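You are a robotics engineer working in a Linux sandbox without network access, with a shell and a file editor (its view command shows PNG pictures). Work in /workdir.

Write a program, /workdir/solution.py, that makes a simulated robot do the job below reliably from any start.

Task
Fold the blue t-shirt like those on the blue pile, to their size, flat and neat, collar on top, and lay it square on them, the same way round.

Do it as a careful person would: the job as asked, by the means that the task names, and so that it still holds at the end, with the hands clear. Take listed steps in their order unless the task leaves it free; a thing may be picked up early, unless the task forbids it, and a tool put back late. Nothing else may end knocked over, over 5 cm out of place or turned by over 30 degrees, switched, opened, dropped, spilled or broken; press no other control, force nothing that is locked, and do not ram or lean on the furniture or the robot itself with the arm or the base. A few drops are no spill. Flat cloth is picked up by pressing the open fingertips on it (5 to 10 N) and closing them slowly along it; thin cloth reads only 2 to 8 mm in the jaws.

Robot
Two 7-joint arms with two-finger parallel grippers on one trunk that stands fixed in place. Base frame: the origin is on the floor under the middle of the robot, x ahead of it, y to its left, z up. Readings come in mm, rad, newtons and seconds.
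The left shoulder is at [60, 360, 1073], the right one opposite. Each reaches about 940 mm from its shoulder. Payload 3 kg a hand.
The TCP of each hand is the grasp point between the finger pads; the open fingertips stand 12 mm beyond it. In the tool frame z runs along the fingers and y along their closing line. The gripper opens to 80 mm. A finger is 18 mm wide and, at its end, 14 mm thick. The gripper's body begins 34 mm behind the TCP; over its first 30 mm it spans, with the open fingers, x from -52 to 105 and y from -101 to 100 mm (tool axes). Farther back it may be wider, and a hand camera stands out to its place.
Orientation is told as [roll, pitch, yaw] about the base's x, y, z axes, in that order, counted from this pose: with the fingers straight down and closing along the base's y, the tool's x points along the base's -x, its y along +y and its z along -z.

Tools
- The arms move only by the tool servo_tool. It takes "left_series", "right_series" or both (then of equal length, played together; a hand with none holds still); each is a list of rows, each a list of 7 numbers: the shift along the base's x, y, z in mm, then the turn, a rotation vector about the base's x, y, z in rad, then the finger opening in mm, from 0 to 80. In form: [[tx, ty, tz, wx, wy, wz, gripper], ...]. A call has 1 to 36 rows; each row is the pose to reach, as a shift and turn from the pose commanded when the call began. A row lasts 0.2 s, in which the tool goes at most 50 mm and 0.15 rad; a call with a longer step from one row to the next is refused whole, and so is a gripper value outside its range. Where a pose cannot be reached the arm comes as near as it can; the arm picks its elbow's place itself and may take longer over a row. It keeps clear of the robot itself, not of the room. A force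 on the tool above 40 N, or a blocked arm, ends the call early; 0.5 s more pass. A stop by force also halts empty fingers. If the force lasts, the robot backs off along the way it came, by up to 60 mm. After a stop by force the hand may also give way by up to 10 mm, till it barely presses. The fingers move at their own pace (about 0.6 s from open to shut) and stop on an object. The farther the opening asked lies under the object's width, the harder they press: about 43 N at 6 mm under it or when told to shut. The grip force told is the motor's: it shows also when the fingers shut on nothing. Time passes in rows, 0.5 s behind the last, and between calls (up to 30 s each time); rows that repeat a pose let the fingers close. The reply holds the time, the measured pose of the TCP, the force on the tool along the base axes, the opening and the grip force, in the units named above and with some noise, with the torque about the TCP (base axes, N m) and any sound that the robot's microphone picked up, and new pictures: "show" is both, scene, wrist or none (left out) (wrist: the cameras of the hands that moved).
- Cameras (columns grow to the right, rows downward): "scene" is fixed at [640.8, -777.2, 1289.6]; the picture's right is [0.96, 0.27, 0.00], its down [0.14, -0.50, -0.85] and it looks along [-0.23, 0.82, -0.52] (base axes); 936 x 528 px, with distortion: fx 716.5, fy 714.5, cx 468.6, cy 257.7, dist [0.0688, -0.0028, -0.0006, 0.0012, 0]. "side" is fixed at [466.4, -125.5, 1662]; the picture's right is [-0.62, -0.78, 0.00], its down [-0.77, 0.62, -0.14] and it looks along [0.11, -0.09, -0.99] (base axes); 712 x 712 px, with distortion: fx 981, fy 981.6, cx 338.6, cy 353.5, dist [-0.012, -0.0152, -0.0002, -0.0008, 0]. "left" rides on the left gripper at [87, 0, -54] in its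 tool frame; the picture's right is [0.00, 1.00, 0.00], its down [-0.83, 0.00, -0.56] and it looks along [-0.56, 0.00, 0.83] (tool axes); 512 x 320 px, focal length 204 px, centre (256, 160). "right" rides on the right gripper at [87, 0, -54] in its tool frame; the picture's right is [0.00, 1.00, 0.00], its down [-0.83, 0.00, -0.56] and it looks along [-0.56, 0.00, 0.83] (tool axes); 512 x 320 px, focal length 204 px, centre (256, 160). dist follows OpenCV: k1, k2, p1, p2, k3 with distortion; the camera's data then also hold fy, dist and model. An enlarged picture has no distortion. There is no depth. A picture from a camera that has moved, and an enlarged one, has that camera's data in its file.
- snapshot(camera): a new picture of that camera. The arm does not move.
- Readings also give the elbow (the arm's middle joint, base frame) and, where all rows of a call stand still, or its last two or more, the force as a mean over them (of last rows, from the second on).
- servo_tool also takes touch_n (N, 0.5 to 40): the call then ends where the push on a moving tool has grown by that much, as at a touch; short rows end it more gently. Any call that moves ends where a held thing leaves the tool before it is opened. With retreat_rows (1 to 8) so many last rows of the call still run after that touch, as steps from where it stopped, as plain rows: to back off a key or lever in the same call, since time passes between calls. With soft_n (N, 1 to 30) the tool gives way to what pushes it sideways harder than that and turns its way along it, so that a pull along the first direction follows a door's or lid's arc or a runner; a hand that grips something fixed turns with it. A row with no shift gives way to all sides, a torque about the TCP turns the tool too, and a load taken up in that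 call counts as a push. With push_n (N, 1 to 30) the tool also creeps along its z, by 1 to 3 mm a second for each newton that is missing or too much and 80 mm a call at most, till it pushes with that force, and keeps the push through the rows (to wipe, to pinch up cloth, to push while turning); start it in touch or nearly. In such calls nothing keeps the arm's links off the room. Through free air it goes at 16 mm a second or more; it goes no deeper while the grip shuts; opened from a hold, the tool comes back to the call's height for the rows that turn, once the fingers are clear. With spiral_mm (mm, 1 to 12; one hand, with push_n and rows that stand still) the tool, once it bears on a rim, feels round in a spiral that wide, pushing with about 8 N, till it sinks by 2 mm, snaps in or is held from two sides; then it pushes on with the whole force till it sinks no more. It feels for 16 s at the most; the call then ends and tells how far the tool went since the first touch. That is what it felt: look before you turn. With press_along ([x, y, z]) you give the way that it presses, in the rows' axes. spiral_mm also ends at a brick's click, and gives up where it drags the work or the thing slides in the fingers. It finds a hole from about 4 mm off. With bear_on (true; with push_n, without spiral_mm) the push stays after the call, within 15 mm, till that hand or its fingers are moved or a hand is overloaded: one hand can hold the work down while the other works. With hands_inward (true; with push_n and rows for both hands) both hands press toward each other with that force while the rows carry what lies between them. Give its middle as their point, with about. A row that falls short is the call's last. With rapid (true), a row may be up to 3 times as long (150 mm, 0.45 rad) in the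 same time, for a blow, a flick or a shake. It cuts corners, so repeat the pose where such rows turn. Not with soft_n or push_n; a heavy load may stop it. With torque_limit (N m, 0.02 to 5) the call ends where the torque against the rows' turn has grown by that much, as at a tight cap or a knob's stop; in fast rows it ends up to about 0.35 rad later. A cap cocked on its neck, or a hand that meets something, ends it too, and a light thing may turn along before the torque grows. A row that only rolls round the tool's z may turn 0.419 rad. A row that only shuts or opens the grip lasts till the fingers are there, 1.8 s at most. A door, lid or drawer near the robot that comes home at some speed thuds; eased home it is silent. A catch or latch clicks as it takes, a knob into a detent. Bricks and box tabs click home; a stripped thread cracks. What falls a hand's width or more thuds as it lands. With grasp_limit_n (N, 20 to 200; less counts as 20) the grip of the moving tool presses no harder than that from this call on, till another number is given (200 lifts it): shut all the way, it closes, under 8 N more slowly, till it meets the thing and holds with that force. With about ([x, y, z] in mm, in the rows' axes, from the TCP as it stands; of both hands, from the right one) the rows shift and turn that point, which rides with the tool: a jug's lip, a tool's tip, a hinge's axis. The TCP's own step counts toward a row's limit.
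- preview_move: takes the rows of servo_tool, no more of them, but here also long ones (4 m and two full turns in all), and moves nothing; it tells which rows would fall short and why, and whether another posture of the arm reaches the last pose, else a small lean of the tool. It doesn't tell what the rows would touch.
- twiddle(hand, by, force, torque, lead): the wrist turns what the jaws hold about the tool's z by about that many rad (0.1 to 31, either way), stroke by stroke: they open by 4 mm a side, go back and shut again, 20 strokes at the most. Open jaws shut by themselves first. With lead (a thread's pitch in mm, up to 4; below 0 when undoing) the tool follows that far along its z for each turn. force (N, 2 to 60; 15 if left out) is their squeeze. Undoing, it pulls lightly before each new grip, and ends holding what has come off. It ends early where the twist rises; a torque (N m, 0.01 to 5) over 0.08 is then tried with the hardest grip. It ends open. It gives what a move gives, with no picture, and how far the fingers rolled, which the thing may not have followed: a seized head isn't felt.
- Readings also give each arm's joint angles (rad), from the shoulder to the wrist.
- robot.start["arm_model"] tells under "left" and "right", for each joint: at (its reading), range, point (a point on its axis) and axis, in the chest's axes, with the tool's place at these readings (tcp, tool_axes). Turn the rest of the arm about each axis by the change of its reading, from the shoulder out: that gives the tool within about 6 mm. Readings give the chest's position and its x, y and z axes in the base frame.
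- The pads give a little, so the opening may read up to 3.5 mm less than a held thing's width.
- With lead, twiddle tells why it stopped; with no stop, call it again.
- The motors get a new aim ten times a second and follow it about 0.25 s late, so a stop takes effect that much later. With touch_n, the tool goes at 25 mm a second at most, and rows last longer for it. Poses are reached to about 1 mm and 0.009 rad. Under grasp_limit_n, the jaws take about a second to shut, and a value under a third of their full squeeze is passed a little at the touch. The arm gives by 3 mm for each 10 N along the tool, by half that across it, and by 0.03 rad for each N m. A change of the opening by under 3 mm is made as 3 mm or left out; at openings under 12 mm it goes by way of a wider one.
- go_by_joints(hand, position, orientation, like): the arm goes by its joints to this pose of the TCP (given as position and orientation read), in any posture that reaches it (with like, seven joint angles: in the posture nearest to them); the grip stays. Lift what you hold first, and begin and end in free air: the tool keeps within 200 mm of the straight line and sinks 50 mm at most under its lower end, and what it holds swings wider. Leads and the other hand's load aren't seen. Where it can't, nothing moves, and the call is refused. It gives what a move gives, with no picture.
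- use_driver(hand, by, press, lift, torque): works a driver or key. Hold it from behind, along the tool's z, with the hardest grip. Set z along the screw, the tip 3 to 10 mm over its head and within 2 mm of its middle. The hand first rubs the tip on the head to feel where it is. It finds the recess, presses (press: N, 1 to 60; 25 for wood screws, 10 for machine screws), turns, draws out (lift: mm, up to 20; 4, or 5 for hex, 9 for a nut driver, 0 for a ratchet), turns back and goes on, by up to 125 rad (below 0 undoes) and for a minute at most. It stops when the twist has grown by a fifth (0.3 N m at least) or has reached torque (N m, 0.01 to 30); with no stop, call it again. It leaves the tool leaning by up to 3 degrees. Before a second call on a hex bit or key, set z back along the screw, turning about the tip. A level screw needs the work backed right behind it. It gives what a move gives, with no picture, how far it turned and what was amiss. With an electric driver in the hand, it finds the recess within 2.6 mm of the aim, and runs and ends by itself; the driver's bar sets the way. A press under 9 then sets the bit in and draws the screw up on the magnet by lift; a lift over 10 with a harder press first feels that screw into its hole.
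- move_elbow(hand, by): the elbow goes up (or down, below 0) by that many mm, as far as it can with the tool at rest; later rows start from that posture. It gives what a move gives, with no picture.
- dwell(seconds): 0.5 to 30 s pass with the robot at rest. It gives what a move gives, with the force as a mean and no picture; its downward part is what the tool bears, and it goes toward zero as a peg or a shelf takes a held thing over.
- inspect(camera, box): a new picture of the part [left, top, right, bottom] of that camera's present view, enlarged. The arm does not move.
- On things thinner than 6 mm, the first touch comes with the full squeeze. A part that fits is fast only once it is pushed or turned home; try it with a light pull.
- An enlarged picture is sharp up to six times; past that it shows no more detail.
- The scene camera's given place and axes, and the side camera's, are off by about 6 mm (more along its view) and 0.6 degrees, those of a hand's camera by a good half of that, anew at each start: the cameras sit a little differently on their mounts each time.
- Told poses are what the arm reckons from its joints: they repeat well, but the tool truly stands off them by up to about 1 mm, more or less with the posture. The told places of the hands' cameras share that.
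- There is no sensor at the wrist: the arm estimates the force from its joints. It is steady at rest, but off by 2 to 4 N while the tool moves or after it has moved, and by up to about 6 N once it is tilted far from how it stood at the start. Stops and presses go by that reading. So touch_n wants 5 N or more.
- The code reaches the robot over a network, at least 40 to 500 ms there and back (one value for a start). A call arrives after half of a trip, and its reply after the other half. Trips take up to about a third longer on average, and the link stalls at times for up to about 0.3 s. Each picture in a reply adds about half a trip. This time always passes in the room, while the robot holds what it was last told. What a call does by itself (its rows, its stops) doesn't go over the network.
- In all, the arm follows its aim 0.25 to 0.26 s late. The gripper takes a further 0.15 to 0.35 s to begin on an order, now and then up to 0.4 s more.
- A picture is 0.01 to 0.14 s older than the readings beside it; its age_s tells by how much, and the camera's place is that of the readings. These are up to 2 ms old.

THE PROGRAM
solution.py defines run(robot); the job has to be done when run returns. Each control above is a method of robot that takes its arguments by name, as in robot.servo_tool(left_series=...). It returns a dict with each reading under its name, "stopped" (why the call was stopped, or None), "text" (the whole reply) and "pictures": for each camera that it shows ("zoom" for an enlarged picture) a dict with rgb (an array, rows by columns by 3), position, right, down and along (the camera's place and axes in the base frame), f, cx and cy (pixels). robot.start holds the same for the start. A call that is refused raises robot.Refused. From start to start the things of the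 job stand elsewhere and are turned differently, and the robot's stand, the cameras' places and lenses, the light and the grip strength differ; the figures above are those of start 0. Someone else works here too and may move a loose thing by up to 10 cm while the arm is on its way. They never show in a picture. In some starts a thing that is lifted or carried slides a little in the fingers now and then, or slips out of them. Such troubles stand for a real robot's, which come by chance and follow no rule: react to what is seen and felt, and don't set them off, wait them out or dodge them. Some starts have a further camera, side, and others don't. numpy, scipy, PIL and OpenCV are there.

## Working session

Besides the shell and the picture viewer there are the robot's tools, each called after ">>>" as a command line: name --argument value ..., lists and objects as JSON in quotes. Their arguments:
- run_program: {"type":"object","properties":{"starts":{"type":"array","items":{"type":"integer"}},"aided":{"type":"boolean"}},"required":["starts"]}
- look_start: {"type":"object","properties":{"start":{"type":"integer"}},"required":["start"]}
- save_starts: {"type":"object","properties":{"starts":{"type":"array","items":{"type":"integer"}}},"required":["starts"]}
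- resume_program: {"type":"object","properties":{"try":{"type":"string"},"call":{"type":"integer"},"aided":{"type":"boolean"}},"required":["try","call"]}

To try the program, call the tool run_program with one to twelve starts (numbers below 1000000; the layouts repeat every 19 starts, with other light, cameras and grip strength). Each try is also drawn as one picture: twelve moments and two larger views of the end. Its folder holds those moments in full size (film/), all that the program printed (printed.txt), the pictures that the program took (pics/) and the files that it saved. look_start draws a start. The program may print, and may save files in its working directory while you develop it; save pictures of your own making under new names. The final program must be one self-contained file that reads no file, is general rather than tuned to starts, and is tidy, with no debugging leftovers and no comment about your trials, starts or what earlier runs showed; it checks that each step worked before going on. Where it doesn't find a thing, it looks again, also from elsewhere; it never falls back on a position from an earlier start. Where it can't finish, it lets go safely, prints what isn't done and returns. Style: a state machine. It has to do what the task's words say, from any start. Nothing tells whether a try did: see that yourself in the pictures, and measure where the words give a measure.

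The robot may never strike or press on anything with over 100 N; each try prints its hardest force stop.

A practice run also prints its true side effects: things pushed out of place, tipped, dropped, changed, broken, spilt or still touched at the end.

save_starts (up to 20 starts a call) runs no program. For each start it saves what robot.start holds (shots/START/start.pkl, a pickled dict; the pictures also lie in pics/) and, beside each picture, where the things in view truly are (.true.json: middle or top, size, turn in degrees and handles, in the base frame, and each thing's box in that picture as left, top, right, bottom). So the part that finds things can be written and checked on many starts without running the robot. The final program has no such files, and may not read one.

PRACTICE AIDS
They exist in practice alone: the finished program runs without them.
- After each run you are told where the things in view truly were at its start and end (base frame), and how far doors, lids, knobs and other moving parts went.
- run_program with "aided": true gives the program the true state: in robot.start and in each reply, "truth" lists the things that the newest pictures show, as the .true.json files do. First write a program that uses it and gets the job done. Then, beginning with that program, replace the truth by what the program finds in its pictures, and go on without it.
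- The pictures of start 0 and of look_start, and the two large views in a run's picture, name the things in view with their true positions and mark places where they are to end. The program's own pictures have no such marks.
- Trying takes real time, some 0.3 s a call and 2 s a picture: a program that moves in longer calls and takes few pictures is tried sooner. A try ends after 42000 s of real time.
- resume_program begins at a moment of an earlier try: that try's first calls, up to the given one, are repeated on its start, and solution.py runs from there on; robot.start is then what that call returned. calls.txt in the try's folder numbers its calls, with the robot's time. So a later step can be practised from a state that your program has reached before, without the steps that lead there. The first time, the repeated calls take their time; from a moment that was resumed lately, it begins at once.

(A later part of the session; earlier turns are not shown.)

View /workdir/v/all_scene.jpg

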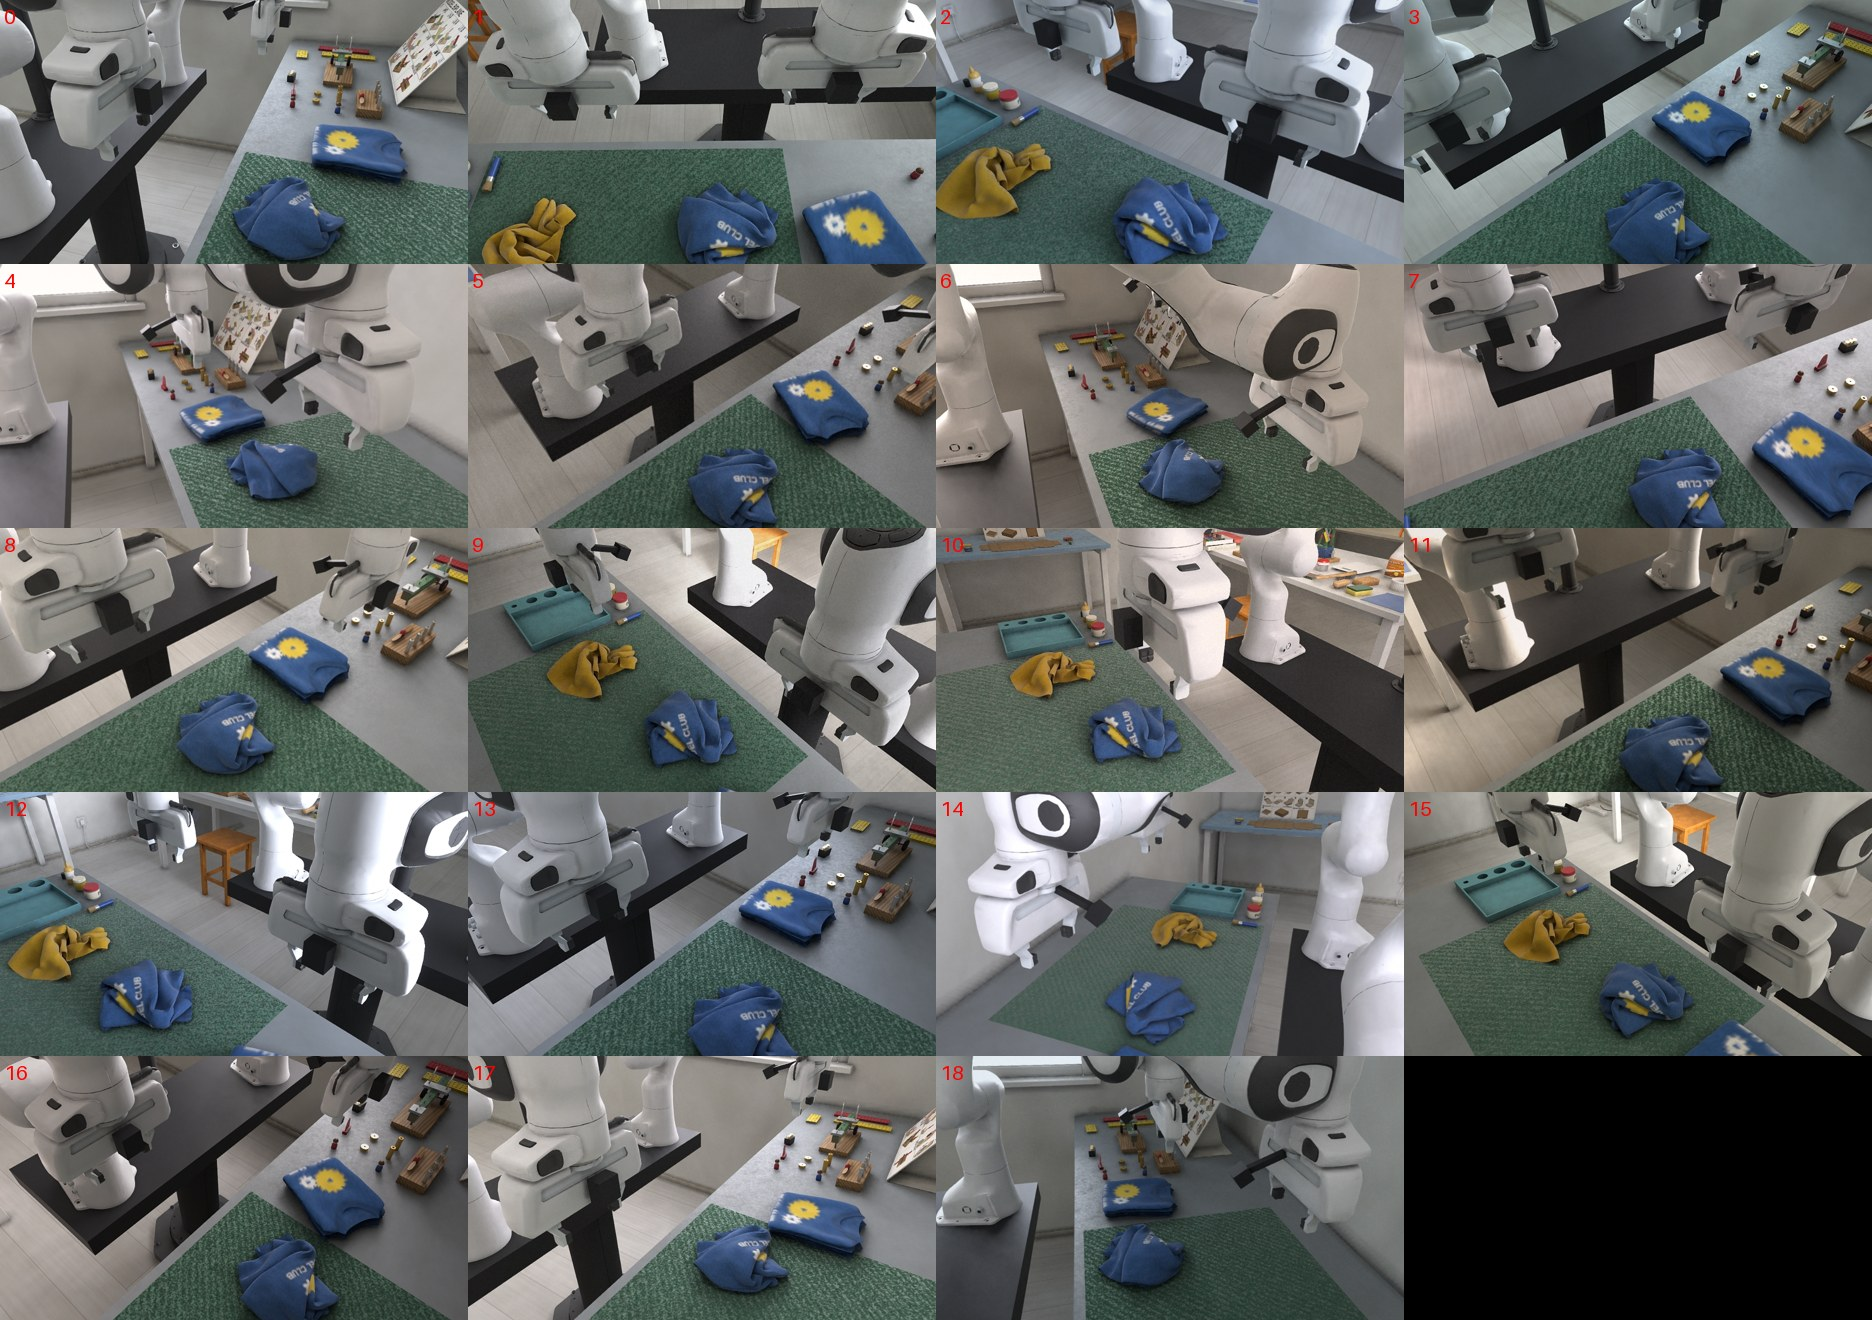

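View /workdir/v/all_side.jpg

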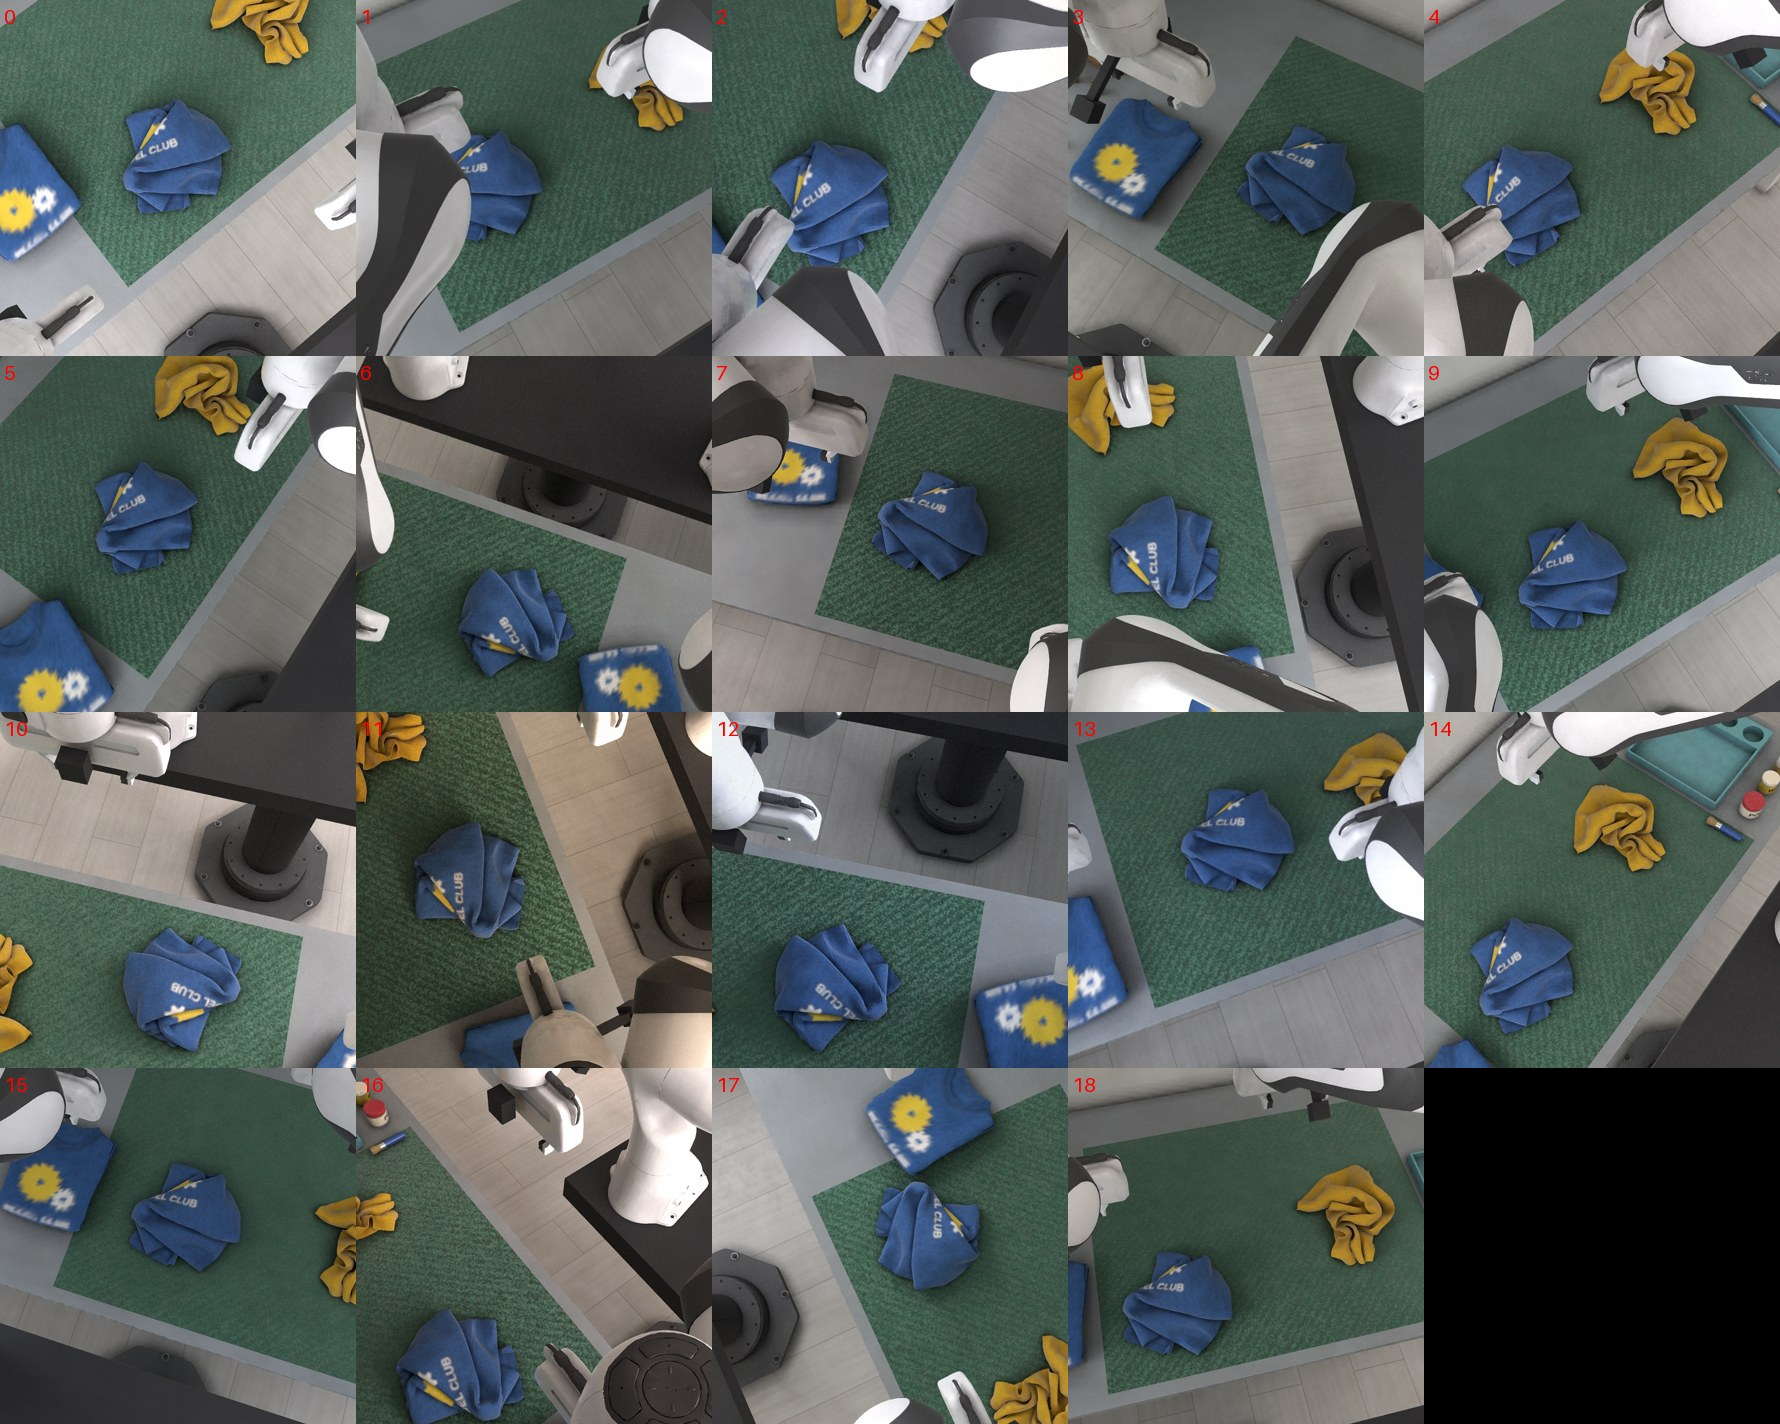

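View /workdir/v/all_right.jpg

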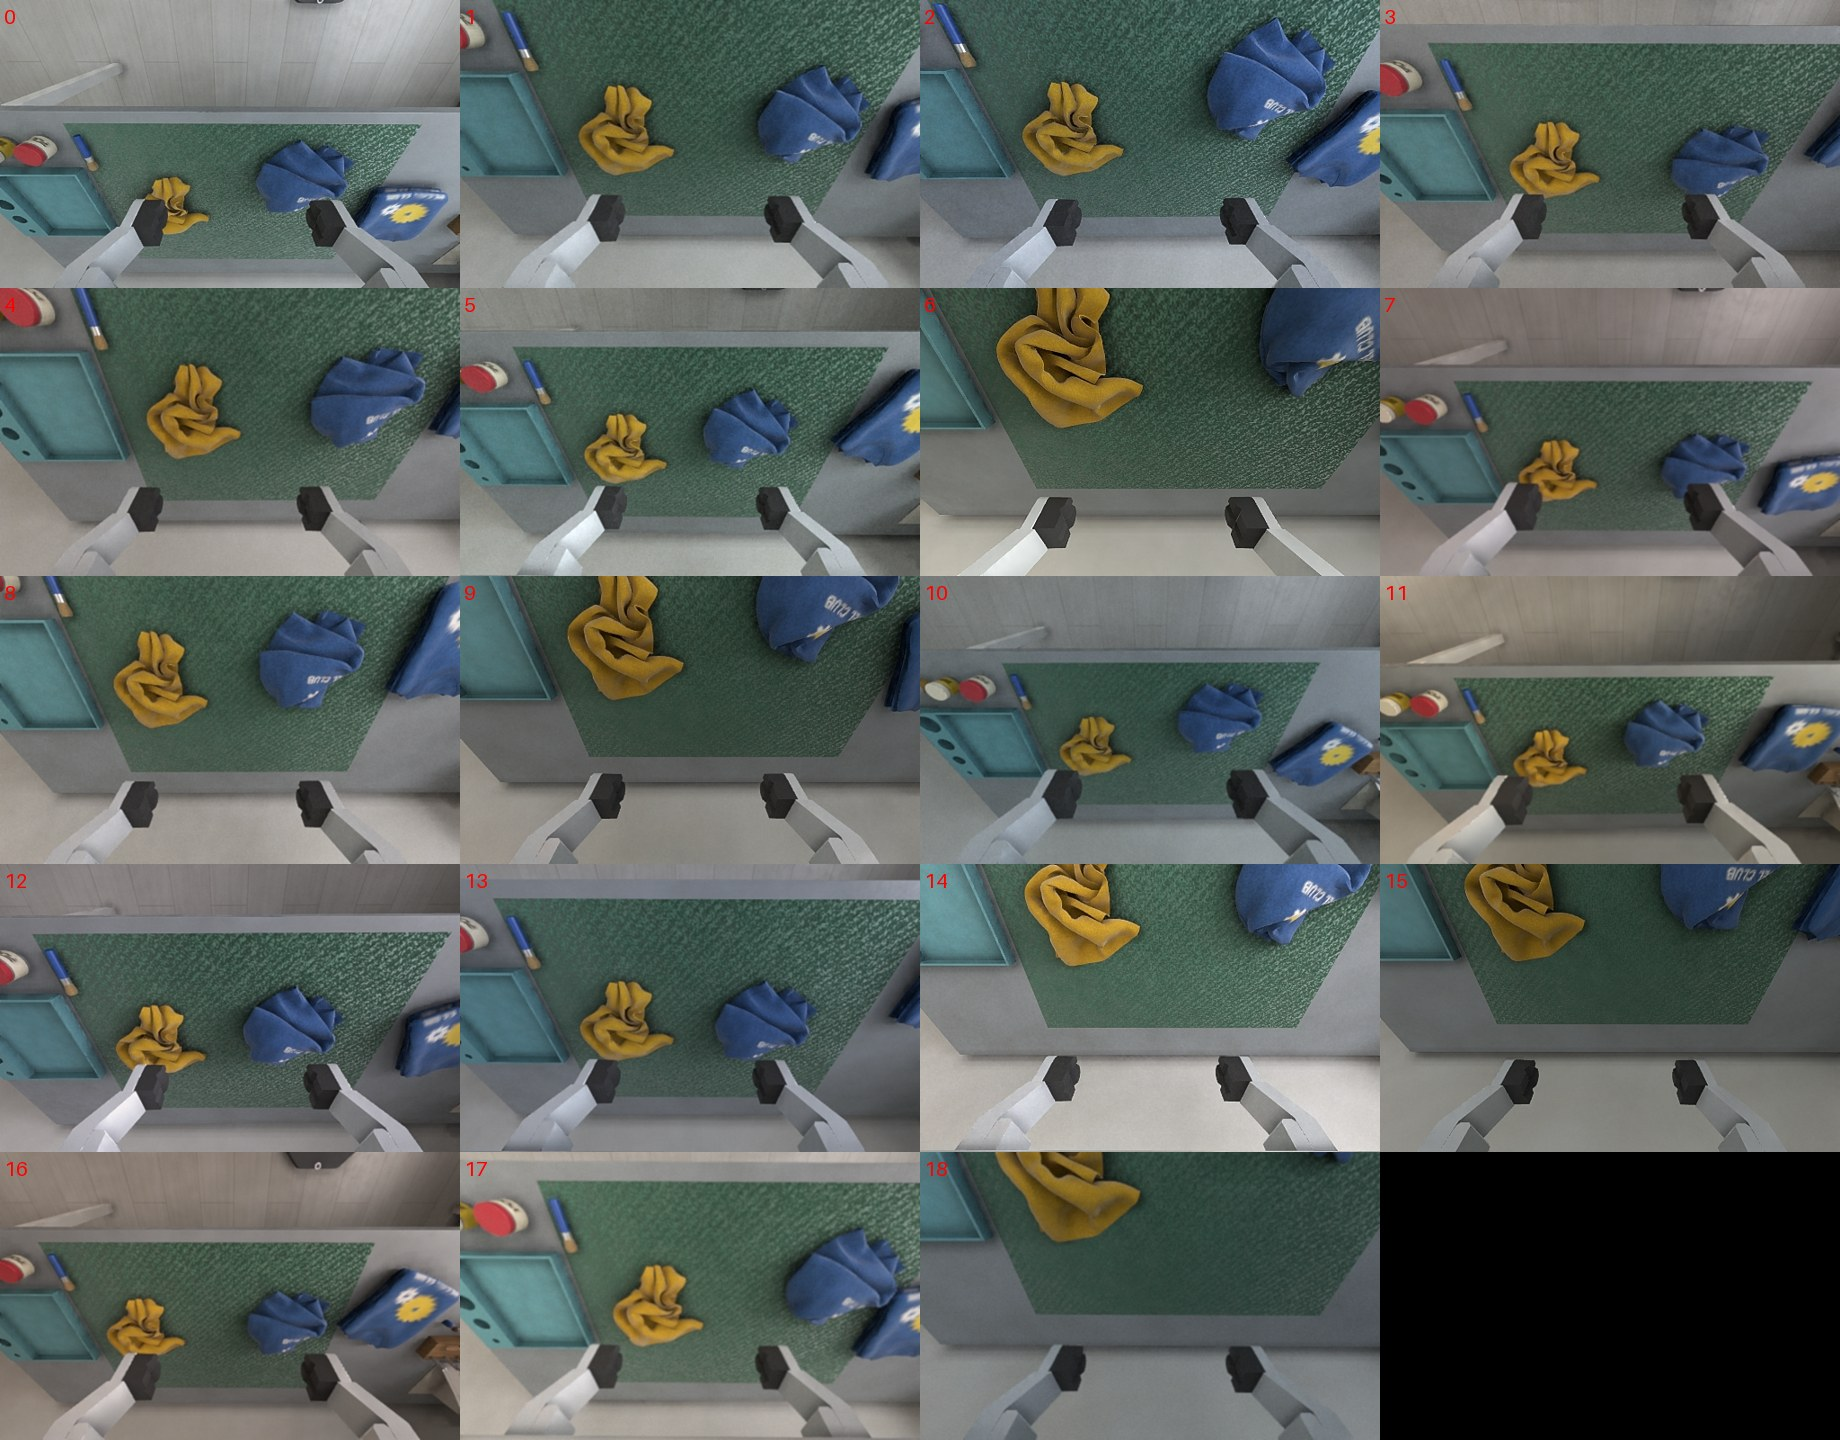

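```bash
cd /workdir; cat > tv.py <<'E'
import numpy as np, cv2, pickle, json
def project(pic, P):
    d = P - np.asarray(pic['position'])
    z = d @ np.asarray(pic['along']); x = d @ np.asarray(pic['right'])/z; y = d @ np.asarray(pic['down'])/z
    r2 = x*x+y*y
    if 'dist' in pic and pic['dist'] is not None:
        k1,k2,p1,p2,k3 = pic['dist']
        g = 1+k1*r2+k2*r2**2+k3*r2**3
        x,y = x*g+2*p1*x*y+p2*(r2+2*x*x), y*g+p1*(r2+2*y*y)+2*p2*x*y
    u = pic['f']*x+pic['cx']; v = pic.get('fy',pic['f'])*y+pic['cy']
    bad=(z<=0)|(r2>3)
    u[bad]=-10; v[bad]=-10
    return u,v
def top(pic, x0=150,x1=1150,y0=-950,y1=650,s=2.0,z=742):
    xs=np.arange(x1,x0,-s); ys=np.arange(y1,y0,-s)
    X,Y=np.meshgrid(xs,ys,indexing='ij')
    P=np.stack([X,Y,np.full_like(X,z)],-1)
    u,v=project(pic,P)
    return cv2.remap(pic['rgb'],u.astype('f4'),v.astype('f4'),cv2.INTER_LINEAR)
def load(path):
    d=json.load(open(path.replace('.png','.json'))); d['rgb']=cv2.imread(path)[...,::-1].copy(); return d
E
python3 - <<'E'
from tv import *
from PIL import Image
rows=[]
for s in (0,12,16,18,10,14):
    d=pickle.load(open(f'shots/{s}/start.pkl','rb'))
    acc=None
    for c in ('scene','left','right','side'):
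        t=top(d['pictures'][c])
        if acc is None: acc=t
        else:
            m=t.sum(-1)>0; acc[m]=t[m]
    acc=np.ascontiguousarray(acc)
    for x in range(200,1151,100):
        cv2.line(acc,(0,int((1150-x)/2)),(800,int((1150-x)/2)),(255,255,255),1); cv2.putText(acc,str(x),(0,int((1150-x)/2)),0,.4,(255,0,0))
    for y in range(-900,651,100):
        cv2.line(acc,(int((650-y)/2),0),(int((650-y)/2),500),(255,255,255),1); cv2.putText(acc,str(y),(int((650-y)/2),12),0,.4,(255,0,0))
    for y in (360,-360): cv2.circle(acc,(int((650-y)/2),int((1150-60)/2)),400,(255,0,255),1)
    rows.append(acc)
Image.fromarray(np.vstack([np.hstack(rows[i:i+2]) for i in (0,2,4)])).save('v/a.jpg',quality=88)
E
```

```text
(no output)
```

View /workdir/v/a.jpg

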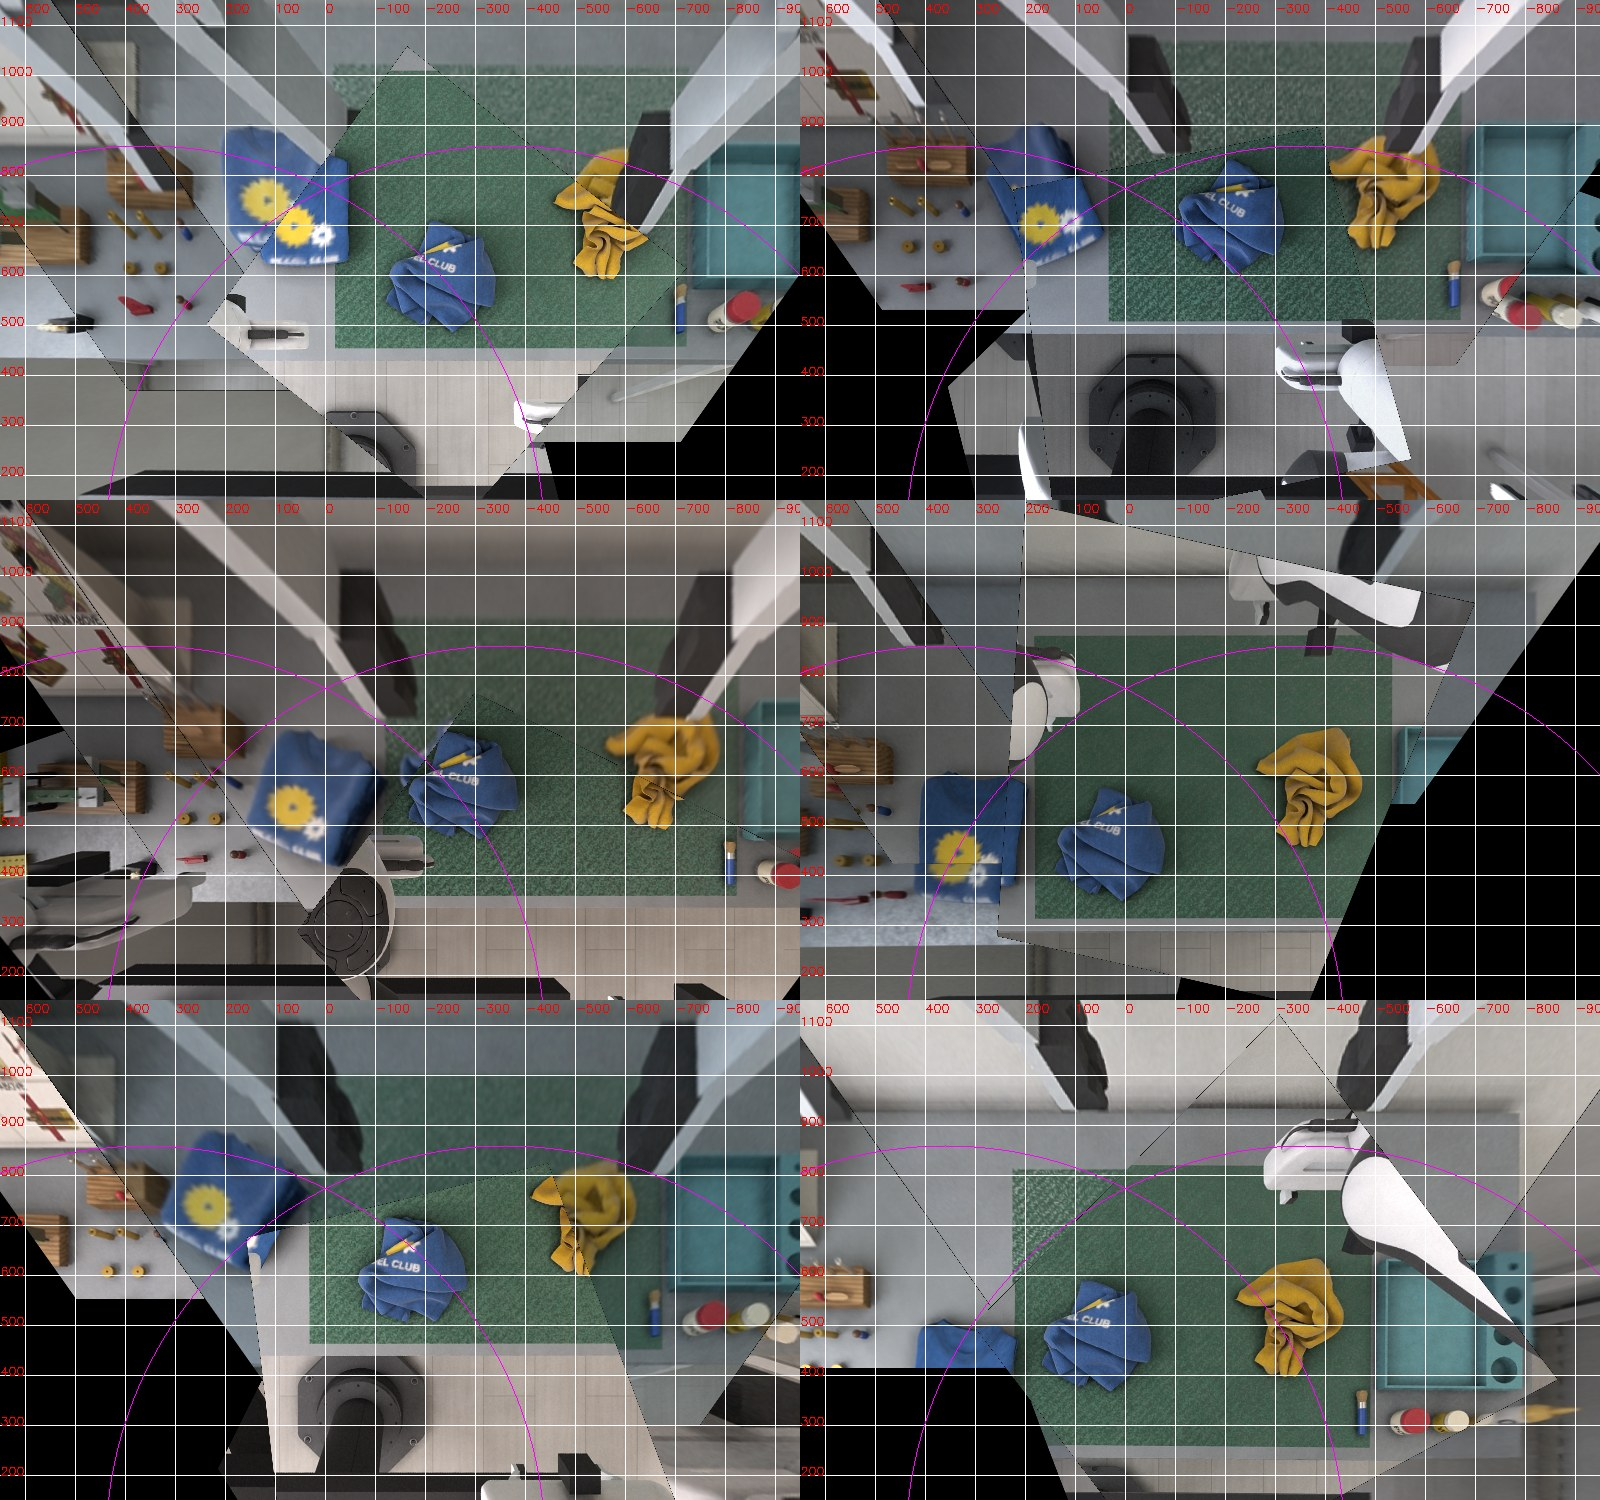

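```bash
cd /workdir; mkdir -p dev; cat > dev/base.py <<'E'
import time, math, json
import numpy as np, cv2
from scipy.spatial.transform import Rotation as Rot
R0 = np.diag([-1., 1., -1.])
def rot(v): return Rot.from_rotvec(v).as_matrix()
def tool(yaw=0., pitch=0., roll=0.): return Rot.from_euler('xyz', [roll, pitch, yaw]).as_matrix() @ R0
class Rig:
    def __init__(s, robot):
        s.robot = robot; s.r = robot.start; s.t0 = time.time()
        s.grip = {h: (80. if s.r[h+'_grip_width'] > 75 else 0. if s.r[h+'_grip_width']<12 else s.r[h+'_grip_width']) for h in ('left', 'right')}
    def p(s, h): return np.array(s.r[h+'_position'], float)
    def R(s, h): return Rot.from_euler('xyz', s.r[h+'_orientation']).as_matrix() @ R0
    def log(s, *a):
        r = s.r
        print('[%.0f real, %.1f sim]' % (time.time()-s.t0, r['time_s']), *a, '| L', r['left_position'], r['left_grip_width'], r['left_contact_force'], 'R', r['right_position'], r['right_grip_width'], r['right_contact_force'], r['stopped'] or '')
    def truth(s):
        for t in s.r.get('truth', []) or []:
            if isinstance(t, dict) and t['name'] == 'blue t-shirt': print('   truth', t); return t
    def servo(s, **kw):
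        s.r = s.robot.servo_tool(**kw); return s.r
    def path(s, paths, step=40., turn=0.13, **kw):
        """paths: hand -> list of (p, R, grip) way points (same number for both)."""
        hands = list(paths); n = len(paths[hands[0]])
        cur = {h: (s.p(h), s.R(h), s.grip[h]) for h in hands}
        poses = {h: [] for h in hands}
        for i in range(n):
            nxt = {}
            for h in hands:
                p, R, g = paths[h][i]
                nxt[h] = (cur[h][0] if p is None else np.array(p, float), cur[h][1] if R is None else R, cur[h][2] if g is None else g)
            w = {h: Rot.from_matrix(nxt[h][1] @ cur[h][1].T).as_rotvec() for h in hands}
            k = max(1, *[int(np.ceil(max(np.linalg.norm(nxt[h][0]-cur[h][0])/step, np.linalg.norm(w[h])/turn))) for h in hands])
            for h in hands:
                for j in range(1, k+1):
                    a = j/k
                    poses[h].append((cur[h][0]*(1-a)+nxt[h][0]*a, rot(w[h]*a) @ cur[h][1], cur[h][2]*(1-a)+nxt[h][2]*a))
            cur = nxt
        N = len(poses[hands[0]]); show = kw.pop('show', 'none')
        base = {h: (s.p(h), s.R(h)) for h in hands}
        for i in range(0, N, 36):
            args = {}
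            for h in hands:
                args[h+'_series'] = [[*map(float, p-base[h][0]), *map(float, Rot.from_matrix(R @ base[h][1].T).as_rotvec()), float(np.clip(g,0,80))] for p, R, g in poses[h][i:i+36]]
                base[h] = poses[h][i:i+36][-1][:2]; s.grip[h] = poses[h][i:i+36][-1][2]
            s.servo(show=show if i+36 >= N else 'none', **args, **kw)
            if s.r['stopped']: break
        return s.r
    def go(s, h, p=None, R=None, g=None, **kw): return s.path({h: [(p, R, g)]}, **kw)
    def go2(s, L, Rr, **kw): return s.path({'left': [L], 'right': [Rr]}, **kw)
    def snap(s, c):
        r = s.robot.snapshot(camera=c); s.last = r
        for t in r.get('truth', []) or []:
            if isinstance(t, dict) and t['name'] == 'blue t-shirt': print('   truth', {k:v for k,v in t.items() if k in ('own_corners','neck','lies_open','top_z')})
        return r['pictures'][c]
    def zoom(s, c, box):
        r = s.robot.inspect(camera=c, box=box); return r['pictures']['zoom']
E
cat > dev/e1.py <<'E'
def run(robot):
    g = Rig(robot)
    print(robot.start.keys()); print(type(robot.start.get('truth')))
    g.log('start')
    g.go2(([450,300,1050],tool(),80),([568,-89,1000],tool(0,0.3),80)); g.log('above')
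    g.snap('right'); g.log('snap')
    z=g.zoom('right',[156,60,356,260]); g.log('zoom', z['rgb'].shape, {k:v for k,v in z.items() if k!='rgb'})
    z=g.zoom('right',[0,0,512,320]); g.log('zoom', z['rgb'].shape)
    g.go('right',[568,-89,830],tool(),50); g.log('down')
    g.go('right',[568,-89,745],tool(),50,touch_n=6); g.log('touch'); print(g.r['text'])
    g.snap('right')
    g.servo(right_series=[[0,0,0,0,0,0,w] for w in (40,30,20,10,0,0,0)],push_n=7,show='none'); g.log('close'); print(g.r['text'])
    g.grip['right']=0
    g.go('right',[568,-89,950],tool(),0,step=30,show='both'); g.log('lift')
    g.go('right',[568,-89,1300],tool(),0,step=40,show='both'); g.log('lift')
    g.snap('side'); g.snap('left')
E
cat dev/base.py dev/e1.py > solution.py
```

```text
(no output)
```

>>> run_program --starts '[8]' --aided true

```text
start 8: the program ran to its end; ended at 19 s after 12 calls; force stops 0; side effects: club tee is still touched; picture: runs/003_start8/film.png
truly, at the start (base frame, mm): blue t-shirt middle [568.0, -89.0, 762.0], its own corners (two of the hem, then the upper outer ends) [[525.0, -124.0, 743.0], [571.0, -83.0, 742.0], [616.0, -141.0, 741.0], [497.0, 11.0, 742.0]], the middle of its top edge [604.0, -44.0, 742.0], 22% lying open; folded blue t-shirt middle [525.0, 198.0, 771.0], turned -86.0 degrees; folded blue t-shirt middle [537.0, 204.0, 750.0], turned -89.0 degrees; wing strut middle [690.0, 425.0, 792.0], turned -90.0 degrees; blue pilot middle [578.0, 422.0, 758.0], turned -90.0 degrees; wing strut middle [690.0, 463.0, 792.0], turned -90.0 degrees; yellow cloth middle [606.0, -417.0, 761.0], its own corners [[540.0, -356.0, 741.0], [494.0, -418.0, 761.0], [712.0, -494.0, 743.0], [651.0, -305.0, 743.0]], 24% lying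 open; wooden propeller middle [644.0, 482.0, 768.0], turned -90.0 degrees; wing strut middle [690.0, 501.0, 792.0], turned -90.0 degrees; strut block middle [668.0, 482.0, 755.0], turned -90.0 degrees; brass sleeve middle [578.0, 482.0, 762.0], turned -90.0 degrees; red pilot middle [438.0, 422.0, 758.0], turned -90.0 degrees; wing thumb nut middle [508.0, 472.0, 746.0], turned -90.0 degrees; wing strut middle [690.0, 539.0, 792.0], turned -90.0 degrees; brass sleeve middle [578.0, 532.0, 762.0], turned -90.0 degrees
truly, at the end (base frame, mm): blue t-shirt middle [571.0, -89.0, 1196.0], its own corners (two of the hem, then the upper outer ends) [[551.0, -89.0, 1203.0], [573.0, -96.0, 1157.0], [607.0, -147.0, 1109.0], [513.0, -71.0, 1012.0]], the middle of its top edge [606.0, -83.0, 1106.0], 14% lying open; folded blue t-shirt middle [525.0, 198.0, 771.0], turned -86.0 degrees; red pilot middle [438.0, 422.0, 758.0], turned -90.0 degrees; folded blue t-shirt middle [537.0, 204.0, 750.0], turned -89.0 degrees; blue pilot middle [578.0, 422.0, 758.0], turned -90.0 degrees; wing thumb nut middle [508.0, 472.0, 746.0], turned -90.0 degrees; brass sleeve middle [578.0, 482.0, 762.0], turned -90.0 degrees; red tail fin middle [428.0, 512.0, 768.0], turned -82.0 degrees; wing strut middle [690.0, 425.0, 792.0], turned -90.0 degrees; wooden propeller middle [644.0, 482.0, 768.0], turned -90.0 degrees; wing thumb nut middle [508.0, 532.0, 746.0], turned -90.0 degrees; wing strut middle [690.0, 463.0, 792.0], turned -90.0 degrees; brass sleeve middle [578.0, 532.0, 762.0], turned -90.0 degrees; wing strut middle [690.0, 501.0, 792.0], turned -90.0 degrees; strut block middle [668.0, 482.0, 755.0], turned -90.0 degrees; wing strut middle [690.0, 539.0, 792.0], turned -90.0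 degrees
8, 2.585, 0.014, 1.004, 0.143]
left_elbow: [-2.0, 364.9, 1394.1]
right_position: [567.7, -88.5, 770.9]
right_orientation: [-0.002, 0.002, 0.0]
right_contact_force: [0.0, 0.3, 2.2]
right_torque: [-0.1, -0.12, -0.08]
right_grip_width: 49.9
right_gripper_force: 0.0
right_joint angles: [0.347, 0.606, 0.133, 2.087, -0.171, 0.461, 0.607]
right_elbow: [289.0, -265.9, 1285.9]
right joints allow a turn about the tool's z of: [2.269, -4.887]
chest position: [-0.1, 0.0, 1073.0]
chest axes: [[1.0, 0.0, 0.0002], [0.0, 1.0, 0.0], [-0.0002, 0.0, 1.0]]
stopped in row 3 (right hand): the force on the tool changed by as much as was asked; the commanded pose now lies on the row's line, as far along as the tool got
   truth {'top_z': 797.0, 'own_corners': [[523.0, -123.0, 742.0], [571.0, -83.0, 741.0], [617.0, -141.0, 741.0], [497.0, 11.0, 741.0]], 'lies_open': 0.23, 'neck': [605.0, -40.0, 742.0]}
[73 real, 13.6 sim] close | L [449.7, 299.5, 1049.7] 80.1 [0.3, -1.4, -2.5] R [568.3, -88.7, 767.5] 8.3 [0.6, -1.0, 7.0] 
time_s: 13.6
left_position: [449.7, 299.5, 1049.7]
left_orientation: [0.0, 0.0, 0.002]
left_contact_force: [0.3, -1.4, -2.5]
left_mean force: [0.28, -1.3, -2.22]
left_torque: [0.07, 0.0, 0.04]
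left_grip_width: 80.1
left_gripper_force: 0.0
left_joint angles: [0.124, -0.445, 0.028, 2.585, 0.014, 1.002, 0.143]
left_elbow: [-2.0, 364.9, 1394.1]
right_position: [568.3, -88.7, 767.5]
right_orientation: [0.0, -0.002, 0.002]
right_contact_force: [0.6, -1.0, 7.0]
right_mean force: [0.11, -0.82, 6.41]
right_torque: [-0.17, -0.1, -0.06]
right_grip_width: 8.3
right_gripper_force: 25.6
right_joint angles: [0.349, 0.614, 0.129, 2.086, -0.173, 0.449, 0.609]
right_elbow: [290.1, -265.0, 1284.0]
right joints allow a turn about the tool's z of: [2.269, -4.887]
chest position: [0.0, 0.0, 1073.0]
chest axes: [[1.0, 0.0, 0.0001], [0.0, 1.0, 0.0], [-0.0001, 0.0, 1.0]]
[95 real, 15.6 sim] lift | L [450.0, 299.4, 1049.6] 80.1 [-0.3, -0.1, -2.4] R [567.3, -89.0, 946.1] 8.3 [1.5, 1.6, -1.7] 
[117 real, 18.3 sim] lift | L [449.9, 299.4, 1049.7] 80.1 [0.6, 0.2, -1.7] R [568.0, -89.3, 1299.9] 8.3 [0.7, 1.2, -1.8] 
   truth {'top_z': 1314.0, 'own_corners': [[551.0, -89.0, 1202.0], [573.0, -96.0, 1157.0], [608.0, -147.0, 1109.0], [513.0, -71.0, 1013.0]], 'lies_open': 0.14, 'neck': [607.0, -82.0, 1106.0]}
   truth {'top_z': 1314.0, 'own_corners': [[550.0, -89.0, 1203.0], [572.0, -96.0, 1157.0], [606.0, -145.0, 1108.0], [511.0, -68.0, 1013.0]], 'lies_open': 0.14, 'neck': [605.0, -82.0, 1106.0]}
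```

```bash
cd /workdir; ls runs/003_start8 runs/003_start8/*; cut -c1-330 runs/003_start8/printed.txt | head -12; cat runs/003_start8/calls.txt | cut -c1-200
```

```text
runs/003_start8/calls.txt
runs/003_start8/film.png
runs/003_start8/printed.txt
runs/003_start8/solution.py

runs/003_start8:
calls.txt
film
film.png
pics
printed.txt
solution.py

runs/003_start8/film:
00_0s.png
01_0s.png
02_6s.png
03_6s.png
04_14s.png
05_14s.png
06_16s.png
07_16s.png
08_18s.png
09_18s.png
10_19s.png
11_19s.png

runs/003_start8/pics:
000_left.json
000_left.png
000_right.json
000_right.png
000_scene.json
000_scene.png
000_side.json
000_side.png
002_right.json
002_right.png
003_zoom.json
003_zoom.png
004_zoom.json
004_zoom.png
008_right.json
008_right.png
011_right.json
011_right.png
011_scene.json
011_scene.png
012_right.json
012_right.png
012_scene.json
012_scene.png
013_side.json
013_side.png
014_left.json
014_left.png
dict_keys(['stopped', 'text', 'time_s', 'left_position', 'left_orientation', 'left_contact_force', 'left_torque', 'left_grip_width', 'left_gripper_force', 'left_joint angles', 'left_elbow', 'right_position', 'right_orientation', 'right_contact_force', 'right_torque', 'right_grip_width', 'right_gripper_force', 'right_joint angles
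<class 'list'>
[0 real, 0.0 sim] start | L [657.1, 165.5, 1002.2] 80.1 [0.0, 0.0, 0.0] R [528.0, -251.1, 1091.8] 80.1 [0.0, 0.0, 0.0] 
[1 real, 2.8 sim] above | L [449.9, 299.3, 1049.7] 80.1 [0.8, -1.1, -0.7] R [568.2, -90.3, 1000.5] 80.1 [0.4, 0.5, -0.7] 
   truth {'top_z': 805.0, 'own_corners': [[525.0, -124.0, 743.0], [571.0, -83.0, 742.0], [616.0, -141.0, 741.0], [497.0, 11.0, 742.0]], 'lies_open': 0.22, 'neck': [604.0, -44.0, 742.0]}
[2 real, 2.8 sim] snap | L [449.9, 299.3, 1049.7] 80.1 [0.8, -1.1, -0.7] R [568.2, -90.3, 1000.5] 80.1 [0.4, 0.5, -0.7] 
[2 real, 2.8 sim] zoom (320, 512, 3) {'position': array([ 501.8,  -89.7, 1077.6]), 'right': array([ 0.0035,  1.    , -0.0013]), 'down': array([ 0.9564, -0.003 ,  0.2922]), 'along': array([ 0.2922, -0.0022, -0.9564]), 'f': 326.4, 'cx': 256.0, 'cy': 160.0, 'age_s': 0.039} | L [449.9, 299.3, 1049.7] 80.1 [0.8, -1.1, -0.7] R [568.2,
[2 real, 2.8 sim] zoom (320, 512, 3) | L [449.9, 299.3, 1049.7] 80.1 [0.8, -1.1, -0.7] R [568.2, -90.3, 1000.5] 80.1 [0.4, 0.5, -0.7] 
[3 real, 6.0 sim] down | L [449.8, 299.3, 1049.7] 80.1 [0.4, -1.3, -0.2] R [568.5, -88.5, 829.8] 49.9 [-0.5, 0.8, -1.2] 
[26 real, 9.4 sim] touch | L [449.6, 299.4, 1049.7] 80.1 [0.3, -1.6, -1.8] R [567.7, -88.5, 770.9] 49.9 [0.0, 0.3, 2.2] stopped in row 3 (right hand): the force on the tool changed by as much as was asked; the commanded pose now lies on the row's line, as far along as the tool got
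time_s: 9.4
left_position: [449.6, 299.4, 1049.7]
1 2.8 s servo_tool
2 3.0 s snapshot
3 3.2 s inspect
4 3.4 s inspect
5 6.0 s servo_tool
6 9.4 s servo_tool
7 9.6 s snapshot
8 13.6 s servo_tool
9 15.6 s servo_tool
10 18.3 s servo_tool
11 18.6 s snapshot
12 18.9 s snapshot
```

View /workdir/runs/003_start8/film.png

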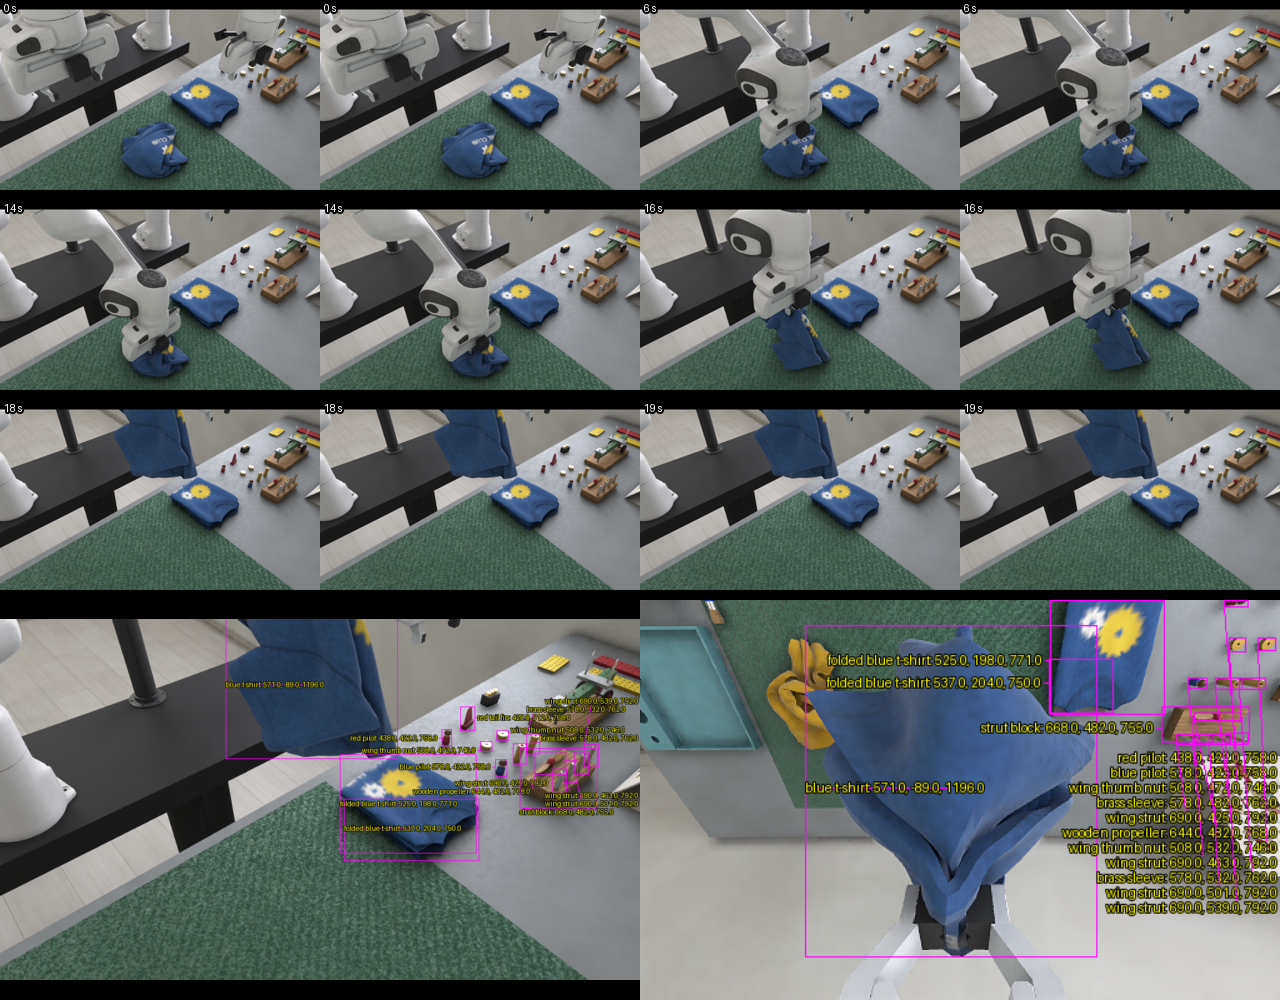

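```bash
cd /workdir; cat > mont.py <<'E'
import sys, cv2, numpy as np, os
from PIL import Image, ImageDraw
def mont(files, out='v/a.jpg', w=512, nc=3, h=None):
    ims=[Image.open(f).convert('RGB') for f in files]
    h=h or max(int(w*i.size[1]/i.size[0]) for i in ims[:1])
    nr=(len(ims)+nc-1)//nc
    M=Image.new('RGB',(w*nc,h*nr))
    for k,(f,i) in enumerate(zip(files,ims)):
        s=min(w/i.size[0],h/i.size[1]); i=i.resize((int(i.size[0]*s),int(i.size[1]*s)),Image.LANCZOS)
        ImageDraw.Draw(i).text((3,3),os.path.basename(f)[:-4],fill=(255,0,0),font_size=14)
        M.paste(i,((k%nc)*w,(k//nc)*h))
    M.save(out,quality=88)
if __name__=='__main__':
    w=int(sys.argv[1]); nc=int(sys.argv[2]); mont(sys.argv[3:],w=w,nc=nc)
E
P=runs/003_start8/pics; python3 mont.py 640 2 $P/002_right.png $P/003_zoom.png $P/008_right.png $P/011_right.png $P/013_side.png $P/014_left.png
```

```text
(no output)
```

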